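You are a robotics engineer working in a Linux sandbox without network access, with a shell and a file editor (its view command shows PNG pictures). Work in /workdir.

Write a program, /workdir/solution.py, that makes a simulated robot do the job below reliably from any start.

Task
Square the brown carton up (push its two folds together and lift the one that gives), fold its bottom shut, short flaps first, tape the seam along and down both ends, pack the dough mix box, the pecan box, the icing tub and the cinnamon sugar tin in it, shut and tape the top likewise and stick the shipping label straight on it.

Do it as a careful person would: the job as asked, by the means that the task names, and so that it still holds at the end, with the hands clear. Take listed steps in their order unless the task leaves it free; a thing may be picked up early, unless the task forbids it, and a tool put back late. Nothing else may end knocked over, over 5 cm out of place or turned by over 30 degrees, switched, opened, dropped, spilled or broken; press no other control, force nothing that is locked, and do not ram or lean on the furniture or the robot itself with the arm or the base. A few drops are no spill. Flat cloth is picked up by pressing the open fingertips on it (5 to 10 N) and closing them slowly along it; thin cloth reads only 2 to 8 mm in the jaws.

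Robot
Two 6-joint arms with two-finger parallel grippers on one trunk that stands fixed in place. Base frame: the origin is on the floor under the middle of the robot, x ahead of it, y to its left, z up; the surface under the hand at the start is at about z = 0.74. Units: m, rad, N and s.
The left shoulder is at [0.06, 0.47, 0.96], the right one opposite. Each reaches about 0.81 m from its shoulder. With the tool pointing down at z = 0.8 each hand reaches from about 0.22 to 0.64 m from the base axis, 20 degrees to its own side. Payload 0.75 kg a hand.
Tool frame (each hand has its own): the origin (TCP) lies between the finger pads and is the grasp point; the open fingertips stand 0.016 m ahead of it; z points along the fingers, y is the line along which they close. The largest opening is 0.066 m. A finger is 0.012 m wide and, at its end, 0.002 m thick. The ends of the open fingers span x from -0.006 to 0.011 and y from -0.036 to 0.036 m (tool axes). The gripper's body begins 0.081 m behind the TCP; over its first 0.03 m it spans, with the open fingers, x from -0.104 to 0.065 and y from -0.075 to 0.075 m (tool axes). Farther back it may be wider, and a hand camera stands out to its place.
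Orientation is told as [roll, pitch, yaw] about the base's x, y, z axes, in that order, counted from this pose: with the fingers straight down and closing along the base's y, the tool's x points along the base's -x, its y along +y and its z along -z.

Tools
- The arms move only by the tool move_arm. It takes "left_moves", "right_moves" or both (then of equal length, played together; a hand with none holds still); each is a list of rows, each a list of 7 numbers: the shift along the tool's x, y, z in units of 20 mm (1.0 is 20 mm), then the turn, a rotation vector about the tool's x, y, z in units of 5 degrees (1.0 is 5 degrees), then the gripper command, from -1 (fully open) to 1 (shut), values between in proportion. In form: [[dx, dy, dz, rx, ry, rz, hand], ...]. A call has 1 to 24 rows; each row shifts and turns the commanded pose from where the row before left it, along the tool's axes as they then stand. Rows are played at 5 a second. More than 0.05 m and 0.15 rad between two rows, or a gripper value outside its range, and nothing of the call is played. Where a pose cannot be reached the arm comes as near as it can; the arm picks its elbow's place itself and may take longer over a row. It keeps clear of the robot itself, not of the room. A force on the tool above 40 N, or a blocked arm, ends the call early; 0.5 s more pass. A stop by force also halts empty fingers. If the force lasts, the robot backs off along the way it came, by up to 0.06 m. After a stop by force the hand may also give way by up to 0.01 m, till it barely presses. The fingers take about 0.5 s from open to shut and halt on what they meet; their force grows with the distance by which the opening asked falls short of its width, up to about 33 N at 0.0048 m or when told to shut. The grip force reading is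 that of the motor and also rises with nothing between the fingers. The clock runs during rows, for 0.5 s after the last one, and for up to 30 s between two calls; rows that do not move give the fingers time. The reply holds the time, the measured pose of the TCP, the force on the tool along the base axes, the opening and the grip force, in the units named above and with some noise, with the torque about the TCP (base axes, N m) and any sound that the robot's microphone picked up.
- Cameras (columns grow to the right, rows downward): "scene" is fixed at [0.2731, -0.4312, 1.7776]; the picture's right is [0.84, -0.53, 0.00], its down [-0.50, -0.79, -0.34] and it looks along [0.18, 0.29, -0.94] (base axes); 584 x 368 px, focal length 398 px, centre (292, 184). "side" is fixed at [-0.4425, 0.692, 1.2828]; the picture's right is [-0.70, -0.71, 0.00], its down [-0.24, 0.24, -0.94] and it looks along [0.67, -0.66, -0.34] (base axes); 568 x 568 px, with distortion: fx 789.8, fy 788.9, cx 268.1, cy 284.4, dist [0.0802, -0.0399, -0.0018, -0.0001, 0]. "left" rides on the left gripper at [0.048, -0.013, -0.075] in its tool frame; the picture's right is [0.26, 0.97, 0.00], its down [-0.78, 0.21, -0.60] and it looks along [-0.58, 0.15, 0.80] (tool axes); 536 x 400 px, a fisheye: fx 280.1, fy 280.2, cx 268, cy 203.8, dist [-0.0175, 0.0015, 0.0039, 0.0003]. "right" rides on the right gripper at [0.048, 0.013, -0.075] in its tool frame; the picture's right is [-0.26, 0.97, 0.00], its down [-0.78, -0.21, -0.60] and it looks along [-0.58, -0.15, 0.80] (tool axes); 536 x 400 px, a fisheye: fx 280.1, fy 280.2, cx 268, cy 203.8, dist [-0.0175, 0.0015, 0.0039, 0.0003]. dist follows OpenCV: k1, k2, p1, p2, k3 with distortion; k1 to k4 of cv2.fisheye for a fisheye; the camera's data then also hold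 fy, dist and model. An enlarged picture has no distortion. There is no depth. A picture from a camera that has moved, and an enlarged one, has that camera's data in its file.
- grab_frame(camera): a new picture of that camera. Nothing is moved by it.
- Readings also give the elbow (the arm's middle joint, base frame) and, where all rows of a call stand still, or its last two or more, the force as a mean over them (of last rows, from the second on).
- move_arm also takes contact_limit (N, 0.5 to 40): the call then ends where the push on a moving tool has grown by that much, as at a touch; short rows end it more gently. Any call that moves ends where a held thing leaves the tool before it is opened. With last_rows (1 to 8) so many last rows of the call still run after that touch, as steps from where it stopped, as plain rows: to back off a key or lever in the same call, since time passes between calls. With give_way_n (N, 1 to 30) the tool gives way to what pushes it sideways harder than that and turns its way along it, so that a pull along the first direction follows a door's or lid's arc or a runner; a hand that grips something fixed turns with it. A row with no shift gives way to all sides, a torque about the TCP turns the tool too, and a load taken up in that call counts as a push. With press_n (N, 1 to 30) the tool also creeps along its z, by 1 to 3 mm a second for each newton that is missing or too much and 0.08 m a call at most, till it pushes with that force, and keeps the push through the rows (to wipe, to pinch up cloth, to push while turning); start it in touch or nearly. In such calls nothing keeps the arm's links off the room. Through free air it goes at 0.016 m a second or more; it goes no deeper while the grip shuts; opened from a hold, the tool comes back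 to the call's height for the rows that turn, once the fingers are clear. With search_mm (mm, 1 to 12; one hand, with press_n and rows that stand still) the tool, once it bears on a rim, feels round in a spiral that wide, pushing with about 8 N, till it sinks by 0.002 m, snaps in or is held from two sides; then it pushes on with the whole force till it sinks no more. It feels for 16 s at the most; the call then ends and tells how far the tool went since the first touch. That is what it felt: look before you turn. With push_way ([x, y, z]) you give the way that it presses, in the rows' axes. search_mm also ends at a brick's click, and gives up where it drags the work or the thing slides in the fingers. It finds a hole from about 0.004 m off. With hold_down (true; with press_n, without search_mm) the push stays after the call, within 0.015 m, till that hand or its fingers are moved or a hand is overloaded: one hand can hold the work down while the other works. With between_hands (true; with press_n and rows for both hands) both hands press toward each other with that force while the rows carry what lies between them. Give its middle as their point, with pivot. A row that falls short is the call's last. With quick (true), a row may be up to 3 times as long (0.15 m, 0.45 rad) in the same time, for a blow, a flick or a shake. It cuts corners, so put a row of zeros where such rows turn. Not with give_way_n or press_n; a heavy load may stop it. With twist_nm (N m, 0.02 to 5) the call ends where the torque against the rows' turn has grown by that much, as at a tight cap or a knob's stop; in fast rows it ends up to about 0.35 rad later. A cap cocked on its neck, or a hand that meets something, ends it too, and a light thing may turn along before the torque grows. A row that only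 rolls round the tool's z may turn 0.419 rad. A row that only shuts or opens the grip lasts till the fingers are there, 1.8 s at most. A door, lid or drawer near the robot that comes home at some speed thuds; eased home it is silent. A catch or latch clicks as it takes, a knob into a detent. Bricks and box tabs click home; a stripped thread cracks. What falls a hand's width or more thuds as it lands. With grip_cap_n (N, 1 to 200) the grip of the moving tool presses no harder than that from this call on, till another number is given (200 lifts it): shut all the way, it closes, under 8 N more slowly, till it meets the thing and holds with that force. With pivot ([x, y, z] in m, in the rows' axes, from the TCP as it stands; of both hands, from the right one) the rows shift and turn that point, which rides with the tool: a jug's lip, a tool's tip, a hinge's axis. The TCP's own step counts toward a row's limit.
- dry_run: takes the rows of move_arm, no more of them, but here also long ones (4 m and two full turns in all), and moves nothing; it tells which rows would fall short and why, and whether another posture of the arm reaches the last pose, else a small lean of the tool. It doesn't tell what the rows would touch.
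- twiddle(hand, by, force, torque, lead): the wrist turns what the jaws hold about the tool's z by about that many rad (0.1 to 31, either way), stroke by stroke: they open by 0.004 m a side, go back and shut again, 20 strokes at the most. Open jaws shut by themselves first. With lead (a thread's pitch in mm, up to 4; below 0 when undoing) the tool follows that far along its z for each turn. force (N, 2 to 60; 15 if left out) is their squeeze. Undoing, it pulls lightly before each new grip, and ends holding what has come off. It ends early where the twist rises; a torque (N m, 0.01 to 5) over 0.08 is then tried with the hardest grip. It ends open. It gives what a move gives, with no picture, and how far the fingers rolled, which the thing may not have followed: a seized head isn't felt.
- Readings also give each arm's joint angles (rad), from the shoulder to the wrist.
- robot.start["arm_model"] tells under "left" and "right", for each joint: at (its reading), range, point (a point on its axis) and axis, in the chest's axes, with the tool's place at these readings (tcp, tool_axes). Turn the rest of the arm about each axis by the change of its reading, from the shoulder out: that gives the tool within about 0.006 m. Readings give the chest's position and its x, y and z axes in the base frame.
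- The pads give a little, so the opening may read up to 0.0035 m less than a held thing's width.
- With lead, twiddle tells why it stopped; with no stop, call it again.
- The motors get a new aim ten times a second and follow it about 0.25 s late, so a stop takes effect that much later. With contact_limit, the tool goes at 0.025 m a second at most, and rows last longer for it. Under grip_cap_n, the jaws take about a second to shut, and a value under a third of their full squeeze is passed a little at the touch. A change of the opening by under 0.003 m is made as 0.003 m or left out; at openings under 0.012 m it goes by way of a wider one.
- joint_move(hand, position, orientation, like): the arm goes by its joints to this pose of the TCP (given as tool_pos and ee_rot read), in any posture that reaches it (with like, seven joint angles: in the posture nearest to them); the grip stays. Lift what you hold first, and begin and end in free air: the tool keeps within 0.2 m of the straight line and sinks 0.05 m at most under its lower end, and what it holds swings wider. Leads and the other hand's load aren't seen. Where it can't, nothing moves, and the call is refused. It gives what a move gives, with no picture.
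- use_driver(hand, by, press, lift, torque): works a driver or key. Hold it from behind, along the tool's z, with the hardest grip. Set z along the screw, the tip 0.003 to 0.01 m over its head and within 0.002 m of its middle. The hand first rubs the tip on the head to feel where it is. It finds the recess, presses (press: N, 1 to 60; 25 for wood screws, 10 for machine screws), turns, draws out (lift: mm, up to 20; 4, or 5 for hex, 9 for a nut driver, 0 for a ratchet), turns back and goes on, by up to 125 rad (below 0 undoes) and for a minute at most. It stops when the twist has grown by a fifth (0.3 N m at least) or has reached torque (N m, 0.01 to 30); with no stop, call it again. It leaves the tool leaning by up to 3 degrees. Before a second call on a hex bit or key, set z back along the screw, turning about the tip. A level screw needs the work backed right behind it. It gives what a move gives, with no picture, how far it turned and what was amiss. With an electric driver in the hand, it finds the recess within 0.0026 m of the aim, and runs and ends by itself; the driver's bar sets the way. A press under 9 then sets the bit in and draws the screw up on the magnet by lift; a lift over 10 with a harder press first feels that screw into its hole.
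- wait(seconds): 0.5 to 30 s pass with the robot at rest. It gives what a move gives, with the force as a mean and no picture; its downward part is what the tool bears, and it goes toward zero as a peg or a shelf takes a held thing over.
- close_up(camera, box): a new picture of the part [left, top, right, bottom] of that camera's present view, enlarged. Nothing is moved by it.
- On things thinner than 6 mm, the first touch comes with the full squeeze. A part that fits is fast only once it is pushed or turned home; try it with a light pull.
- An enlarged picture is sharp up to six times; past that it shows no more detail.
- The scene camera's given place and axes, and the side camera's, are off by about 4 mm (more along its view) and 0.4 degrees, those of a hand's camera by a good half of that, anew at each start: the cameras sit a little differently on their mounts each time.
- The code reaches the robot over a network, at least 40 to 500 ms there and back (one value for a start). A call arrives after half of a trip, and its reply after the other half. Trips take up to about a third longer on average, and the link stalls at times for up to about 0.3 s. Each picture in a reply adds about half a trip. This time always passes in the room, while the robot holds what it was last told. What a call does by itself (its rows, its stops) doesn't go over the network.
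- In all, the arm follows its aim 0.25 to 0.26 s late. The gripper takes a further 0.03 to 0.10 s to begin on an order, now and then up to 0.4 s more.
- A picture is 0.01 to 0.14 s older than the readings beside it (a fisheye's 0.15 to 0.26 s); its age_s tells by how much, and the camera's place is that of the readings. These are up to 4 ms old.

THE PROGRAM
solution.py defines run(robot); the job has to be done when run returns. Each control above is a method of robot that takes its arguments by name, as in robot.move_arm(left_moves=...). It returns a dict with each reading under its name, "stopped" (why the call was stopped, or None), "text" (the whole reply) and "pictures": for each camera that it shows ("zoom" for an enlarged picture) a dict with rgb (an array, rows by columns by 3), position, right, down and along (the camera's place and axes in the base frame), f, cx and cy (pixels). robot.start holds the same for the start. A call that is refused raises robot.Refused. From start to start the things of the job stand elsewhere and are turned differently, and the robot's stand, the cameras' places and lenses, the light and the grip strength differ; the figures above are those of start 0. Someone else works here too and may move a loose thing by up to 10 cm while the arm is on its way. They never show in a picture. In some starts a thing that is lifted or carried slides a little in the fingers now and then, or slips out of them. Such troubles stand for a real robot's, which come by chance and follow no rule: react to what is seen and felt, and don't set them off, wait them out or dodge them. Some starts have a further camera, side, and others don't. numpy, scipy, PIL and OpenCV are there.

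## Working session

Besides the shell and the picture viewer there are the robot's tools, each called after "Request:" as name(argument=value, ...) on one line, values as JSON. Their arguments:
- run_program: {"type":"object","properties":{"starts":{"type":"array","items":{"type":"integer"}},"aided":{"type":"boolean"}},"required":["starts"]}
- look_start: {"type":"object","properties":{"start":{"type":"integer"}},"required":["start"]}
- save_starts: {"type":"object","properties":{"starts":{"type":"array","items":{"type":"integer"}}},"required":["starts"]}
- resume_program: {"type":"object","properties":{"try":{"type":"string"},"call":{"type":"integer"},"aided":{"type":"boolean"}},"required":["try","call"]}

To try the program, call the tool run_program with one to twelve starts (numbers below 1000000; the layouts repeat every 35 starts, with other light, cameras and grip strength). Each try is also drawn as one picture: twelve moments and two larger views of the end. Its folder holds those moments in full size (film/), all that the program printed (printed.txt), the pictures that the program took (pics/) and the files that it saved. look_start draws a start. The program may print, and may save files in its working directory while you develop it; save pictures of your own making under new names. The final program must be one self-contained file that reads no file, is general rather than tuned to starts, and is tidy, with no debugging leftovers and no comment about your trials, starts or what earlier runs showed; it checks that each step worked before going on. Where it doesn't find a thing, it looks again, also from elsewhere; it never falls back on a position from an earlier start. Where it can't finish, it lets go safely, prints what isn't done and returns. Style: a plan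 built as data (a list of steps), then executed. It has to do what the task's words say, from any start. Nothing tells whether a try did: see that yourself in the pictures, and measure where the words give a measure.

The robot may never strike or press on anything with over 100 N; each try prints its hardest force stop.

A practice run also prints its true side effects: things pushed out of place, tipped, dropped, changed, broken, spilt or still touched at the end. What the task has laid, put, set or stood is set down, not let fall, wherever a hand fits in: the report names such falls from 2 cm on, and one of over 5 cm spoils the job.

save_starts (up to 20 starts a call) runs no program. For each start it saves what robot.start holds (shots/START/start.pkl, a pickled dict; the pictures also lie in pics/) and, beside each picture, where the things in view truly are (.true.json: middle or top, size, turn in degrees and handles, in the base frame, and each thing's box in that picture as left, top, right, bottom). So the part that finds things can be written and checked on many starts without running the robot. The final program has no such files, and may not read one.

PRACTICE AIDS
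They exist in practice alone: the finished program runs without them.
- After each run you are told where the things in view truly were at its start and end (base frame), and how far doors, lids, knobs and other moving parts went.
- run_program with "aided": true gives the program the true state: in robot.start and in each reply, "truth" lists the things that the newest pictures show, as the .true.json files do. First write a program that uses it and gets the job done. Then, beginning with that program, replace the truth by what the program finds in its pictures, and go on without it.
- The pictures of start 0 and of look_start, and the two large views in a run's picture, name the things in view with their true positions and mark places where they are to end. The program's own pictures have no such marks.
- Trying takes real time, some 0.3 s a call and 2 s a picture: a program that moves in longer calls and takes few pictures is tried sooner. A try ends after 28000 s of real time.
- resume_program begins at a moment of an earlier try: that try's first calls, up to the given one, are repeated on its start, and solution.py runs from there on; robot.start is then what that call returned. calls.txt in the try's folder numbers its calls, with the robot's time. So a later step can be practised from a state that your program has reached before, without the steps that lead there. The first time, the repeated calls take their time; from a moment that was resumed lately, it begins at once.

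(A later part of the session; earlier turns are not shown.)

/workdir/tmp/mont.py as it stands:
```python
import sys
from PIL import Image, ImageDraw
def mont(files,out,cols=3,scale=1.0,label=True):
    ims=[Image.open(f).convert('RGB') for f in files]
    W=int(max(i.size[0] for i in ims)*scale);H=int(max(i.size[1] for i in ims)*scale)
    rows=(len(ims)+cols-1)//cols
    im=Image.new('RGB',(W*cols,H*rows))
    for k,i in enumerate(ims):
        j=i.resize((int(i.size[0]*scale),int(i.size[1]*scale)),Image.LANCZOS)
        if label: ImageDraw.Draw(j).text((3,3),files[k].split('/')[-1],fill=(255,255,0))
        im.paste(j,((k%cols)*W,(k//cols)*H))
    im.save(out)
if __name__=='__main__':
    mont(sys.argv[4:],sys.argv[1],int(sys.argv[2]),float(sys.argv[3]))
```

```bash
cd /workdir && ls && cat src/a_geom.py src/b_arms.py src/c_room.py src/dev.py
```

```text
pics
runs
shots
solution.py
src
start0
tmp
import numpy as np
import cv2
from scipy.spatial.transform import Rotation
from scipy.optimize import least_squares

DEG = np.pi / 180
UP = np.array([0.0, 0.0, 1.0])
JOINTS = [0, 1, 3, 4, 5, 6]
TOOL_DOWN = np.diag([-1.0, 1.0, -1.0])


def vec(*a):
    return np.array(a, float)


def unit(v):
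    v = np.asarray(v, float)
    return v / np.linalg.norm(v)


def turn(axis, degrees):
    return Rotation.from_rotvec(unit(axis) * degrees * DEG).as_matrix()


def rotvec(R):
    return Rotation.from_matrix(R).as_rotvec()


def rotmat(v):
    return Rotation.from_rotvec(v).as_matrix()


def frame(z, y=None, x=None):
    """Tool axes with the fingers along z, and y (or x) as near the given direction as may be."""
    z = unit(z)
    if y is not None:
        y = unit(y - z * np.dot(y, z))
        x = np.cross(y, z)
    else:
        x = unit(x - z * np.dot(x, z))
        y = np.cross(z, x)
    return np.column_stack([x, y, z])


class Chain:
    """Closed-form kinematics of one arm, with its sizes taken from the robot's arm model."""

    def __init__(self, model, chest):
        at, limits = np.array(model['at'])[JOINTS], np.array(model['range'])[JOINTS]
        points, axes = np.array(model['point'])[JOINTS] + chest, np.array(model['axis'])[JOINTS]
        self.shoulder, elbow, wrist = points[1], points[2], points[4]
        self.upper = np.linalg.norm(elbow - self.shoulder)
        self.fore = np.linalg.norm(wrist - elbow)
        self.palm = np.linalg.norm(np.array(model['tcp']) + chest - wrist)
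        self.crook = np.arccos((elbow - self.shoulder)[2] / self.upper) * np.sign(
            np.dot(elbow - self.shoulder, np.cross(axes[1], UP))) - at[1]
        self.sign = np.sign(vec(axes[0][2], 1, 1, np.dot(axes[3], wrist - elbow), 1,
                                np.dot(axes[5], model['tool_axes'][2])))
        self.low, self.high = limits.T

    def forward(self, q):
        """Tool position and axes, wrist and elbow for (an array of) joint angles."""
        a = np.asarray(q, float) * self.sign

        def link(pitch):
            return np.stack([np.cos(a[..., 0]) * np.sin(pitch), np.sin(a[..., 0]) * np.sin(pitch), np.cos(pitch)], -1)

        elbow = self.shoulder + self.upper * link(a[..., 1] + self.crook)
        wrist = elbow + self.fore * link(a[..., 1] + a[..., 2])
        R = (Rotation.from_euler('ZY', np.stack([a[..., 0], a[..., 1] + a[..., 2]], -1))
             * Rotation.from_euler('ZYZ', a[..., 3:])).as_matrix()
        return wrist + self.palm * R[..., 2], R, wrist, elbow

    def inverse(self, p, R, flipped=False):
        """Joint angles for (arrays of) poses, and the room they leave to the ends of the reach and the joints."""
        p, R = np.asarray(p, float), np.asarray(R, float)
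        w = p - self.palm * R[..., 2] - self.shoulder
        out, span = np.hypot(w[..., 0], w[..., 1]), np.linalg.norm(w, axis=-1)
        knee = np.arccos(np.clip((span ** 2 - self.upper ** 2 - self.fore ** 2) / (2 * self.upper * self.fore), -1, 1))
        lean = np.arctan2(out, w[..., 2]) - np.arctan2(self.fore * np.sin(knee), self.upper + self.fore * np.cos(knee))
        head = np.arctan2(w[..., 1], w[..., 0])
        M = np.swapaxes(Rotation.from_euler('ZY', np.stack([head, lean + knee], -1)).as_matrix(), -1, -2) @ R
        s = -1.0 if flipped else 1.0
        q = self.sign * np.stack([head, lean - self.crook, knee + self.crook,
                                  np.arctan2(s * M[..., 1, 2], s * M[..., 0, 2]),
                                  s * np.arccos(np.clip(M[..., 2, 2], -1, 1)),
                                  np.arctan2(s * M[..., 2, 1], -s * M[..., 2, 0])], -1)
        room = np.minimum(q - self.low, self.high - q).min(-1)
        return q, np.minimum(room, 15 * (self.upper + self.fore - span))

    def jacobian(self, q):
        """How the tool's position changes with each joint angle."""
        p = self.forward(q + 1e-5 * np.eye(7, 6, -1))[0]
        return (p[1:] - p[0]).T / 1e-5

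    def nearest(self, p, R, near):
        """The joint angles for one pose that lie nearest to given ones."""
        return min((self.inverse(p, R, f) for f in (False, True)), key=lambda s: np.abs(s[0] - near).sum())


class View:
    """A picture with its camera."""

    def __init__(self, pic):
        self.rgb = np.asarray(pic['rgb'], np.uint8) if 'rgb' in pic else None
        self.p = np.array(pic['position'], float)
        u, _, vt = np.linalg.svd(np.column_stack([pic['right'], pic['down'], pic['along']]))
        self.R = u @ vt
        self.f = vec(pic['f'], pic.get('fy', pic['f']))
        self.c = vec(pic['cx'], pic['cy'])
        self.fish = pic.get('model') == 'fisheye'
        self.k = np.array(pic.get('dist', [0] * 5), float)

    def bend(self, a):
        k = self.k
        return a * (1 + k[0] * a ** 2 + k[1] * a ** 4 + k[2] * a ** 6 + k[3] * a ** 8)

    def project(self, P):
        c = (np.asarray(P, float) - self.p) @ self.R
        if self.fish:
            r = np.hypot(c[..., 0], c[..., 1]) + 1e-12
            xy = c[..., :2] * (self.bend(np.minimum(np.arctan2(r, c[..., 2]), 1.7)) / r)[..., None]
        else:
            xy = c[..., :2] / np.maximum(c[..., 2:], 1e-6)
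            r2 = (xy ** 2).sum(-1, keepdims=True)
            xy = xy * (1 + self.k[0] * r2 + self.k[1] * r2 ** 2)
        return xy * self.f + self.c - 0.5

    def ray(self, uv):
        xy = (np.asarray(uv, float) + 0.5 - self.c) / self.f
        r = np.linalg.norm(xy, axis=-1, keepdims=True) + 1e-12
        a = r.copy()
        if self.fish:
            for _ in range(5):
                a = a * r / self.bend(a)
            c = np.concatenate([xy / r * np.sin(a), np.cos(a)], -1)
        else:
            for _ in range(5):
                a = r / (1 + self.k[0] * a ** 2 + self.k[1] * a ** 4)
            c = np.concatenate([xy / r * a, np.ones_like(a)], -1)
        return (c / np.linalg.norm(c, axis=-1, keepdims=True)) @ self.R.T

    def on_level(self, uv, z):
        d = self.ray(uv)
        return self.p + d * ((z - self.p[2]) / d[..., 2:])
class Unfinished(Exception):
    """A step could not be completed."""


OPEN, SHUT = -1.0, 1.0
NO_PUSH = np.zeros(3)
STIFFNESS = vec(68, 900, 900, 100, 400, 40)
STICTION = vec(2, 0, 7, 4, 4.5, 2.5) / 1000, vec(0, 27, 0, 0, 0, 0) / 1000
SAG = vec(0, 4, 7, 0, 0, 0) / 1000, vec(0, 30, 0, 0, 0, 0) / 1000


def jaw(width):
    """The gripper command for an opening."""
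    return float(np.clip(1 - 2 * width / 0.066, -1, 1))


class Pose:
    """A wanted place and axes of a tool, with its grip (None: as it is) and the force it is to exert."""

    def __init__(self, p, R, grip=None, push=NO_PUSH):
        self.p, self.R, self.grip, self.push = np.array(p, float), np.array(R, float), grip, np.array(push, float)

    def but(self, shift=0.0, **changes):
        return Pose(**{**vars(self), 'p': self.p + shift, **changes})

    def toward(self, other, part):
        return Pose(self.p + (other.p - self.p) * part, self.R @ rotmat(rotvec(self.R.T @ other.R) * part),
                    self.grip if other.grip is None else other.grip, self.push + (other.push - self.push) * part)


def holding(point, R, offset, grip=None, push=NO_PUSH):
    """The pose that brings a point given in the tool's frame to a point of the room."""
    return Pose(point - R @ offset, R, grip, push)


class Hand:
    """One arm: its readings, the pose it is meant to have, and the command that makes up for its soft joints."""

    def __init__(self, name, start):
        self.name = name
        self.chain = Chain(start['arm_model'][name], np.array(start['chest position']))
        self.read(start)
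        self.goal, self.goal_q = Pose(self.p, self.R, OPEN), self.q
        self.aim_p, self.aim_R = self.p, TOOL_DOWN
        self.way, self.trim = np.zeros(6), np.zeros(6)

    def read(self, reply):
        n = self.name
        self.p = np.array(reply[n + '_tool_pos'])
        self.R = Rotation.from_euler('xyz', reply[n + '_ee_rot']).as_matrix() @ TOOL_DOWN
        self.q = self.chain.nearest(self.p, self.R, np.array(reply[n + '_joint angles'])[JOINTS])[0]
        self.force = np.array(reply[n + '_ft_force'])
        self.width = reply[n + '_gripper_width']

    def halted(self):
        self.aim_p, self.aim_R = self.p, self.R
        self.goal, self.goal_q = Pose(self.p, self.R, self.goal.grip), self.q

    def row(self, pose):
        """The row of move_arm that leads on to a pose."""
        q = self.chain.nearest(pose.p, pose.R, self.goal_q)[0]
        change = q - self.goal_q
        self.way = np.clip(self.way + change / 0.002, -1, 1)
        self.trim *= np.exp(-np.abs(change).max() / 0.5)
        self.goal, self.goal_q = pose, q
        strain = self.chain.jacobian(q).T @ pose.push / STIFFNESS
        out = np.linalg.norm((pose.p - 0.15 * pose.R[:, 2] - self.chain.shoulder)[:2])
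        lag = (STICTION[0] + STICTION[1] * out) * self.way - SAG[0] - SAG[1] * out
        p, R, _, _ = self.chain.forward(q + lag + self.trim + strain)
        shift, twist = self.aim_R.T @ (p - self.aim_p), rotvec(self.aim_R.T @ R)
        part = 1 / max(1, np.linalg.norm(shift) / 0.049, np.linalg.norm(twist) / 0.148)
        self.aim_p, self.aim_R = self.aim_p + self.aim_R @ shift * part, self.aim_R @ rotmat(twist * part)
        return [float(v) for v in (*shift * part / 0.02, *twist * part / (5 * DEG), pose.grip)]

    def correct(self):
        """Take the present lag of the joints into the next commands."""
        lag = self.goal_q - self.q
        self.way = np.where(np.abs(lag) > 0.002, np.sign(lag), self.way)
        self.trim = np.clip(self.trim + lag, -0.06, 0.06)


class Arms:
    """Moves the hands through poses given in the base frame."""

    def __init__(self, robot):
        self.robot = robot
        self.left, self.right = self.hands = Hand('left', robot.start), Hand('right', robot.start)
        self.reply = robot.start

    def take(self, reply):
        self.reply = reply
        for hand in self.hands:
            hand.read(reply)
        return reply['stopped'] or ('out of reach' if 'out of reach' in reply['text'] else None)

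    def play(self, paths, **options):
        """Play equally long lists of poses, one pose a row. Returns why it was stopped, if it was."""
        for first in range(0, len(next(iter(paths.values()))), 24):
            rows = {hand.name + '_moves': [hand.row(pose) for pose in path[first:first + 24]]
                    for hand, path in paths.items()}
            stopped = self.take(self.robot.move_arm(**rows, **options))
            if stopped:
                for hand in self.hands:
                    hand.halted()
                return stopped
        return None

    def jump(self, hand, pose):
        """Go to a pose by the joints."""
        q = hand.chain.nearest(pose.p, pose.R, hand.q)[0]
        angles = Rotation.from_matrix(pose.R @ TOOL_DOWN.T).as_euler('xyz')
        self.take(self.robot.joint_move(hand=hand.name, position=pose.p.tolist(), orientation=angles.tolist(),
                                        like=np.insert(q, 2, 0).tolist()))
        hand.goal, hand.goal_q = pose.but(grip=hand.goal.grip), q
        hand.aim_p, hand.aim_R = pose.p, pose.R

    def move(self, left=None, right=None, step=0.03, spin=6.0, **options):
        """Go through waypoints on straight lines; both hands pass theirs together."""
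        ways = {h: (w if isinstance(w, list) else [w]) for h, w in zip(self.hands, (left, right)) if w is not None}
        paths = {h: [h.goal] for h in ways}
        for k in range(max(len(w) for w in ways.values())):
            legs = {h: (paths[h][-1], w[min(k, len(w) - 1)]) for h, w in ways.items()}
            n = int(np.ceil(max(max(1, np.linalg.norm(b.p - a.p) / step, np.linalg.norm(b.push - a.push) / 4,
                                    np.linalg.norm(rotvec(a.R.T @ b.R)) / (spin * DEG)) for a, b in legs.values())))
            for h, (a, b) in legs.items():
                paths[h] += [a.toward(b, i / n) for i in range(1, n + 1)]
        return self.play({h: path[1:] for h, path in paths.items()}, **options)

    def go(self, hand, way, **options):
        return self.move(**{hand.name: way}, **options)

    def settle(self, *hands, within=0.002):
        """Bring hands that are in free air onto their poses."""
        for _ in range(3):
            off = [h for h in hands if np.linalg.norm(h.p - h.goal.p) > within]
            if not off:
                return
            for hand in off:
                hand.correct()
            self.play({h: [h.goal] for h in off})

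    def feel(self, hand, way, most, stride=0.003):
        """Creep along a direction till the hand comes no farther. Returns how far it got, or None."""
        first, lag = hand.goal, []
        for gone in np.arange(stride, most + stride, stride):
            self.go(hand, first.but(way * gone))
            lag.append((hand.goal.p - hand.p) @ way)
            if lag[-1] - min(lag) > 0.0028:
                gone -= lag[-1] - min(lag)
                self.go(hand, first.but(way * gone))
                return gone
        return None

    def swing(self, hand, *postures, pace=0.1):
        """Go through postures (joint angles) on straight lines in the joints' space."""
        q, path = hand.goal_q, []
        for goal in postures:
            p, R, _, _ = hand.chain.forward(np.linspace(q, goal, 50))
            turned = Rotation.from_matrix(R[1:] @ np.swapaxes(R[:-1], 1, 2)).magnitude().max() * 49
            moved = np.linalg.norm(np.diff(p, axis=0), axis=1).max() * 49
            n = int(np.ceil(max(1, turned / pace, moved / (0.3 * pace), np.abs(goal - q).max() / (1.5 * pace))))
            p, R, _, _ = hand.chain.forward(np.linspace(q, goal, n + 1)[1:])
            path += [Pose(a, b, hand.goal.grip) for a, b in zip(p, R)]
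            q = goal
        return self.play({hand: path})

    def grip(self, hand, value, **options):
        return self.play({hand: [hand.goal.but(grip=value)] * 2}, **options)

    def look(self, camera):
        return View(self.robot.grab_frame(camera=camera)['pictures'][camera])

    def zoom(self, camera, box):
        return View(self.robot.close_up(camera=camera, box=[float(v) for v in box])['pictures']['zoom'])




FINGER_BALLS = np.array([(0, 1, 15, 1), (9, 1, 15, 1), (-1, 4, 2, 4), (9, 4, 2, 4), (-4, 7, -12, 7), (9, 7, -12, 7),
                         (-8, 10, -28, 10), (10, 10, -28, 10), (-11, 13, -45, 13), (11, 13, -45, 13),
                         (-11, 13, -66, 13), (11, 13, -66, 13)]) / 1000
BODY_BALLS = np.array([(x, y, -90, 14) for x in (-17, 17) for y in (-62, -37, -12, 12, 37, 62)]
                      + [(52, 17, -82, 17), (-90, 0, -118, 28), (-55, 0, -120, 22)]
                      + [(0, 0, z, 38) for z in (-130, -165, -200)]) / 1000


class Block:
    """A box-shaped piece of the room."""

    def __init__(self, centre, size, R=np.eye(3)):
        self.centre, self.half, self.R = np.array(centre, float), np.array(size, float) / 2, R

    def distance(self, points):
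        d = np.abs((points - self.centre) @ self.R) - self.half
        return np.linalg.norm(np.maximum(d, 0), axis=-1) + np.minimum(d.max(-1), 0)


def balls(name, chain, q, width):
    """Centres and radii of balls that fill an arm, for (an array of) joint angles; the fingers come first."""
    p, R, wrist, elbow = chain.forward(q)
    finger = FINGER_BALLS + vec(0, width / 2, 0, 0)
    own = np.vstack([np.stack([finger, finger * vec(1, -1, 1, 1)], 1).reshape(-1, 4),
                     BODY_BALLS * vec(1, 1 if name == 'right' else -1, 1, 1)])
    along = np.linspace(0.15, 1, 6)[:, None]
    centres = np.concatenate([p[..., None, :] + own[:, :3] @ np.swapaxes(R, -1, -2),
                              wrist[..., None, :] + along * (elbow - wrist)[..., None, :]], -2)
    return centres, np.concatenate([own[:, 3], np.full(6, 0.04)])


def clearance(shape, blocks, first=0):
    """The least gap between balls (from the given one on) and blocks."""
    centres, radii = shape
    return np.min([(b.distance(centres[..., first:, :]) - radii[first:]).min(-1) for b in blocks], axis=0)


np.set_printoptions(precision=4, suppress=True, linewidth=200)
GUN=0
LOG=open('log.txt','a')
def log(*a):
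    print(*a,file=LOG,flush=True)
def truth(r,name):
    for t in r.get('truth',[]):
        if t['name']==name: return t
def zoom_at(A,cam,view,P,half):
    u,v=view.project(P); H,W=view.rgb.shape[:2]
    hw=half; hh=half*H/W
    u=np.clip(u,hw,W-hw); v=np.clip(v,hh,H-hh)
    return A.zoom(cam,[u-hw,v-hh,u+hw,v+hh])
def brief(r):
    o=[]
    for t in r.get('truth',[]):
        n=t['name']
        if n=='brown carton': o.append(f"BOX{t['centre']} yaw{t['yaw']} tilt{t['tilt']}")
        elif 'now' in t and (abs(t['now'])>1.9 and 'back wall' not in n): o.append(''.join(w[0] if w!='back' else 'K' for w in n.split()[2:])+'=%g'%t['now'])
        elif "gun" in n and GUN: o.append(f"GUN{t['centre']} yaw{t['yaw']} tilt{t['tilt']}")
        elif 'tape' in n: o.append(str(t))
    return ' '.join(sorted(o))
def state(A,tag):
    s=f"{tag} t={A.reply['t']} "
    for h in (A.left,A.right):
        s+=f"| {h.name[0]} p={np.round(h.p*1000).astype(int)} e={np.round((h.p-h.goal.p)*1000).astype(int)} F={np.round(h.force).astype(int)} w={h.width*1000:.1f} "
    log(s,A.reply['stopped'] or '',[l for l in A.reply['text'].split('\n') if 'sound' in l or 'short' in l or 'heard' in l] or '')
    log('     ',brief(A.reply))
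def snap(A,tag,cams=('side',)):
    for c in cams:
        r=A.robot.grab_frame(camera=c)
    log('  snap',tag,brief(r))
    return r
def carton(r):
    t=truth(r,'brown carton'); c=np.array(t['centre'])
    u=turn(UP,t['yaw'])@vec(-1,0,0)
    w=truth(r,'brown carton left wall') or truth(r,'brown carton right wall')
    return c,u,np.cross(u,UP),(w['now'] if w else None)

def boxframe(r):
    """centre of the tube and axes from the truth's pivots"""
    t={x['name'].replace('brown carton ',''):x for x in r['truth']}
    return t
def plan_q(h,poses,tag=''):
    q=h.goal_q; o=[]
    for p in poses:
        q,room=h.chain.nearest(p.p,p.R,q); o.append('%s %.2f'%(np.round(q/DEG).astype(int),room))
    log('  IK',tag,' | '.join(o))
def jumpf(A,h,pose,flipped=False):
    q,room=h.chain.inverse(pose.p,pose.R,flipped); log('  jump',h.name,np.round(q/DEG),round(room,2))
    h.q=q; A.jump(h,pose)
def standing(r):
    t=truth(r,'brown carton'); u=turn(UP,t['yaw'])@vec(-1,0,0); v=np.cross(u,UP)
    if u[1]<0: u,v=-u,-v
    g=truth(r,'brown carton left wall') or truth(r,'brown carton right wall')
    g=g['now'] if g else 90
    c=np.array(t['centre']); i=np.array(truth(r,'brown carton inside')['top']); s=np.sign((i-c)@v)
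    c=c+s*0.086*v-0.086*np.cos(g*DEG)*u; c[2]=t['foot_top_z'][1]
    return c,u,v
class Up:
    """standing carton: c centre at upper hinge level"""
    def __init__(s,c,u,v): s.c,s.u,s.v=c,u,v
    def flap(s,o,a):
        short=abs(o@s.u)>0.7
        h=s.c+o*(0.122 if short else 0.087)-(0.004 if short else 0)*UP
        return h,UP*np.cos(a*DEG)-o*np.sin(a*DEG),o*np.cos(a*DEG)+UP*np.sin(a*DEG)
    def on(s,o,a,r,off=0.002):
        h,d,n=s.flap(o,a); return h+r*d+off*n
    def block(s,o,a):
        h,d,n=s.flap(o,a); return Block(h+0.0425*d,(0.085,0.162 if abs(o@s.u)>0.7 else 0.24,0.004),np.column_stack([d,np.cross(n,d),n]))
    def walls(s):
        B=np.column_stack([s.v,s.u,UP]); m=s.c-0.0555*UP
        return [Block(m+k*0.122*s.u-0.002*UP,(0.174,0.004,0.107),B) for k in(1,-1)]+[Block(m+k*0.087*s.v,(0.004,0.244,0.111),B) for k in (1,-1)]
def gap(h,blocks,first=0): return int(1000*clearance(balls(h.name,h.chain,h.q,h.width),blocks,first))
def apart(A):
    (a,ra),(b,rb)=[balls(h.name,h.chain,h.q,h.width) for h in A.hands]
    return int(1000*(np.linalg.norm(a[:,None]-b[None],axis=-1)-ra[:,None]-rb[None]).min())
```

```bash
cd /workdir && cat src/exp20.py src/exp21.py; cat tmp/sh2.sh tmp/show.sh
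```

```text
def run(robot):
    A=Arms(robot); L,R=A.left,A.right
    A.jump(L,L.goal); A.jump(R,R.goal)
    r=snap(A,'',('scene','side')); S=View(r['pictures']['side'])
    c,u,v=standing(r); B=Up(c,u,v)
    def see(t):
        r=A.reply; a=robot.grab_frame(camera='scene')['truth']; b=robot.close_up(camera='side',box=list(np.r_[S.project(c)-140,S.project(c)+140]))['truth']
        A.reply=dict(r,truth=list({x['name']:x for x in a+b}.values())); state(A,t+' apart%d'%apart(A)); return A.reply
    def ls(a,off=0.002,r=0.066): return holding(B.on(u,a,r,off),frame(-UP*np.cos(58*DEG)-u*np.sin(58*DEG),x=u),vec(0.002,0,0.016),OPEN)
    RW=frame(turn(u,12)@(-UP*np.cos(8*DEG)+u*np.sin(8*DEG)),x=v); log(RW)
    sy=np.sign(RW[:,1]@-u)
    def rs(a,off=0.002,r=0.07): return holding(B.on(-u,a,r,off),RW,vec(0.004,sy*0.033,0.016),OPEN)
    A.grip(R,OPEN);A.grip(L,OPEN)
    jumpf(A,R,rs(0,0.02).but(0.07*UP)); jumpf(A,L,ls(0,0.03).but(0.05*UP))
    A.move(right=rs(0,0.015),left=ls(0,0.015)); see('beside')
    a0=0
    for a in (10,30,60,80,97):
        xs=np.linspace(a0,a,4); a0=a
        if A.move(right=[rs(x) for x in xs],left=[ls(x) for x in xs],step=0.01): return
        see('to %d'%a)
    r=A.reply; c,u,v=standing(r); B=Up(c,u,v)
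    A.move(right=holding(c+0.005*v-0.012*UP,RW,vec(0.004,0,0.016),OPEN),step=0.005)
    A.move(right=holding(c+0.005*v-0.024*UP,RW,vec(0.004,0,0.016),OPEN),step=0.005); see('wedge')
    A.move(left=ls(97).but(0.09*u+0.05*UP),step=0.01); r=see('left off')
    c,u,v=standing(r); B=Up(c,u,v)
    def pinch(s,o,b,grip,back=0,T=52):
        h,d,n=B.flap(o,b); z=-d*np.cos(T*DEG)-s*u*np.sin(T*DEG)
        return holding(h+0.038*d+s*0.072*u-back*z,frame(z,x=-s*u),vec(0.004,0,0.016),grip)
    jumpf(A,L,pinch(1,-v,0,OPEN,0.10))
    A.move(left=pinch(1,-v,0,jaw(0.04)),step=0.015); see('around')
    A.grip(L,SHUT); see('pinch')
    for b0,b in ((0,20),(20,45),(45,70)):
        if A.move(left=[pinch(1,-v,x,SHUT) for x in np.linspace(b0,b,4)],spin=4): return
        see('bend %d'%b)
    A.move(left=[pinch(1,-v,x,SHUT) for x in np.linspace(70,40,4)],spin=4); A.grip(L,jaw(0.03))
    A.move(left=pinch(1,-v,40,jaw(0.03),0.10),step=0.015); see('left out')
    A.move(right=R.goal.but(-0.13*RW[:,2]),step=0.01); see('right out')
def run(robot):
    A=Arms(robot); L,R=A.left,A.right
    A.jump(L,L.goal); A.jump(R,R.goal)
    r=snap(A,'',('scene','side')); S=View(r['pictures']['side'])
    c,u,v=standing(r); B=Up(c,u,v)
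    def see(t):
        r=A.reply; a=robot.grab_frame(camera='scene')['truth']; b=robot.close_up(camera='side',box=list(np.r_[S.project(c)-140,S.project(c)+140]))['truth']
        A.reply=dict(r,truth=list({x['name']:x for x in a+b}.values())); state(A,t+' apart%d'%apart(A)); return A.reply
    A.move(left=L.goal.but(0.1*u+0.08*UP))
    A.grip(R,SHUT); see('shut')
    A.move(right=R.goal.but(-0.13*R.goal.R[:,2]),step=0.01); r=see('right out')
    c,u,v=standing(r); B=Up(c,u,v)
    def pinch(s,o,b,grip,back=0,T=52):
        h,d,n=B.flap(o,b); z=-d*np.cos(T*DEG)-s*u*np.sin(T*DEG)
        return holding(h+0.038*d+s*0.072*u-back*z,frame(z,x=-s*u),vec(0.004,0,0.016),grip)
    A.move(right=R.goal.but(-0.15*u+0.03*UP,grip=OPEN))
    jumpf(A,R,pinch(-1,v,0,OPEN,0.10))
    A.move(right=pinch(-1,v,0,jaw(0.04)),step=0.015); see('around')
    A.grip(R,SHUT); see('pinch')
    for b0,b in ((0,20),(20,45),(45,75)):
        if A.move(right=[pinch(-1,v,x,SHUT) for x in np.linspace(b0,b,4)],spin=4): return
        see('bend %d'%b)
    A.move(right=[pinch(-1,v,x,SHUT) for x in np.linspace(75,40,4)],spin=4); A.grip(R,jaw(0.03))
    A.move(right=pinch(-1,v,40,jaw(0.03),0.10),step=0.015); r=see('right out')
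    c,u,v=standing(r); B=Up(c,u,v)
    def fl(s,o,a,r=0.062,off=0.003,T=50):
        z=-UP*np.cos(T*DEG)-s*u*np.sin(T*DEG)-0.25*o*np.cos(a*DEG)
        return holding(B.on(o,a,r,off),frame(z,x=s*u),vec(0.004,0,0.016),SHUT)
    A.grip(R,SHUT);A.grip(L,SHUT)
    jumpf(A,R,fl(-1,v,25,off=0.03).but(0.05*UP))
    jumpf(A,L,fl(1,-v,25,off=0.03).but(0.05*UP))
    A.move(right=fl(-1,v,25,off=0.015),left=fl(1,-v,25,off=0.015)); see('beside')
    a0=25
    def both(a0,a1,**k):
        xs=np.linspace(a0,a1,4)
        return A.move(right=[fl(-1,v,x,**k) for x in xs],left=[fl(1,-v,x,**k) for x in xs],step=0.01)
    for a in (45,65,80,90,97):
        s=both(a0,a); a0=a; see('to %d'%a)
        if s: return
    A.take(robot.wait(seconds=10))
    both(97,40,off=0.01); see('back')
    A.move(left=L.goal.but(0.1*u+0.05*UP),right=R.goal.but(-0.1*u+0.05*UP)); see('off')
#!/bin/bash
cd /workdir; tmp/show.sh "$@" | grep -v '^ snap' | cut -c1-250
#!/bin/bash
# show.sh cam n cols scale [run]
cd /workdir; d=${5:-$(ls -dt runs/* | head -1)}; date +%T; cat $d/log.txt | awk '/^     /{printf " %s\n",$0;next} /\| r p=/{printf "%s",$0;next} {print}' | sed "s/  */ /g; s/| l p=[^|]*|/${HIDEL:+|}${HIDEL:-&}/"; echo
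[ "$2" -gt 0 ] && python3 tmp/mont.py tmp/a.png $3 $4 $(ls $d/pics/*$1.png | tail -$2)
```

Request:
resume_program(try="039_start24", call=138, aided=true)

```text
start 24: the program ran to its end; ended at 208 s after 62 calls; force stops 0; side effects: none; picture: runs/040_start24/film.png
truly, at the start (base frame, m): brown carton middle [0.382, -0.01, 0.742], turned -92.0 degrees; dough mix box middle [0.395, 0.377, 0.779], turned -72.0 degrees; brown carton inside top [0.332, -0.008, 0.828], turned -92.0 degrees; pecan box middle [0.33, 0.262, 0.771], turned -72.0 degrees; icing tub middle [0.302, 0.378, 0.774], turned -75.0 degrees; cinnamon sugar tin middle [0.424, 0.265, 0.78], turned -75.0 degrees; shipping label middle [0.524, 0.175, 0.815], turned -99.0 degrees; brown carton left wall middle [0.383, 0.026, 0.749], turned to 2.0 degrees (shut 90.0, open 0.0); brown carton left bottom flap middle [0.288, 0.029, 0.749], turned to 0.0 degrees (shut 90.0, open 0.0); brown carton front bottom flap middle [0.283, -0.006, 0.742], turned to 0.0 degrees (shut 90.0, open 0.0); packing board middle [0.361, 0.323, 0.742], turned -75.0 degrees; brown carton back wall middle [0.375, -0.179, 0.752], turned to 178.0 degrees (shut 90.0, open 0.0); brown carton back bottom flap middle [0.277, -0.176, 0.752], turned to 0.0 degrees (shut 90.0, open 0.0); brown carton left top flap middle [0.478, 0.022, 0.749], turned to 0.0 degrees (shut 90.0, open 0.0); brown carton front top flap middle [0.481, -0.013, 0.742], turned to 0.0 degrees (shut 90.0, open 0.0); brown carton back top flap middle [0.474, -0.183, 0.752], turned to 0.0 degrees (shut 90.0, open 0.0)
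truly, at the end (base frame, m): brown carton middle [0.272, -0.201, 0.881], turned -78.0 degrees; dough mix box middle [0.395, 0.377, 0.779], turned -72.0 degrees; brown carton inside top [0.357, -0.183, 0.931], turned -78.0 degrees; pecan box middle [0.33, 0.262, 0.771], turned -72.0 degrees; icing tub middle [0.302, 0.378, 0.774], turned -75.0 degrees; cinnamon sugar tin middle [0.424, 0.265, 0.78], turned -75.0 degrees; shipping label middle [0.524, 0.175, 0.815], turned -99.0 degrees; brown carton right bottom flap middle [0.373, -0.261, 0.935], turned to 87.6 degrees (shut 90.0, open 0.0); brown carton back bottom flap middle [0.409, -0.173, 0.963], turned to 52.4 degrees (shut 90.0, open 0.0); brown carton left bottom flap middle [0.341, -0.107, 0.935], turned to 87.5 degrees (shut 90.0, open 0.0); brown carton front bottom flap middle [0.304, -0.194, 0.965], turned to 49.8 degrees (shut 90.0, open 0.0); brown carton right wall middle [0.382, -0.303, 0.881], turned to 89.7 degrees (shut 90.0, open 0.0); brown carton left wall middle [0.333, -0.064, 0.881], turned to 89.7 degrees (shut 90.0, open 0.0); brown carton back wall middle [0.442, -0.167, 0.881], turned to 90.3 degrees (shut 90.0, open 0.0); brown carton right top flap middle [0.381, -0.303, 0.787], turned to -0.0 degrees (shut 90.0, open 0.0); brown carton left top flap middle [0.333, -0.064, 0.787], turned to 0.0 degrees (shut 90.0, open 0.0)
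truly, parts that move: brown carton left wall turns from 90 (shut) to 0 (open) degrees: 2 at the start, 2 to 90.1 on the way, 89.7 at the end; brown carton left bottom flap turns from 90 (shut) to 0 (open) degrees: 0 at the start, 0 to 100.9 on the way, 87.5 at the end; brown carton front bottom flap turns from 90 (shut) to 0 (open) degrees: 0 at the start, -3.7 to 86.6 on the way, 49.8 at the end; brown carton back wall turns from 90 (shut) to 0 (open) degrees: 178 at the start, 89.9 to 178 on the way, 90.3 at the end; brown carton back bottom flap turns from 90 (shut) to 0 (open) degrees: 0 at the start, -8.6 to 90.3 on the way, 52.4 at the end; brown carton left top flap turns from 90 (shut) to 0 (open) degrees: 0 at the start, 0 to 0 on the way, 0 at the end; brown carton front top flap turns from 90 (shut) to 0 (open) degrees: 0 at the start, -1.3 to 1.9 on the way, -0.2 at the end; brown carton back top flap turns from 90 (shut) to 0 (open) degrees: 0 at the start, -0.6 to 3.1 on the way, 1.9 at the end
```

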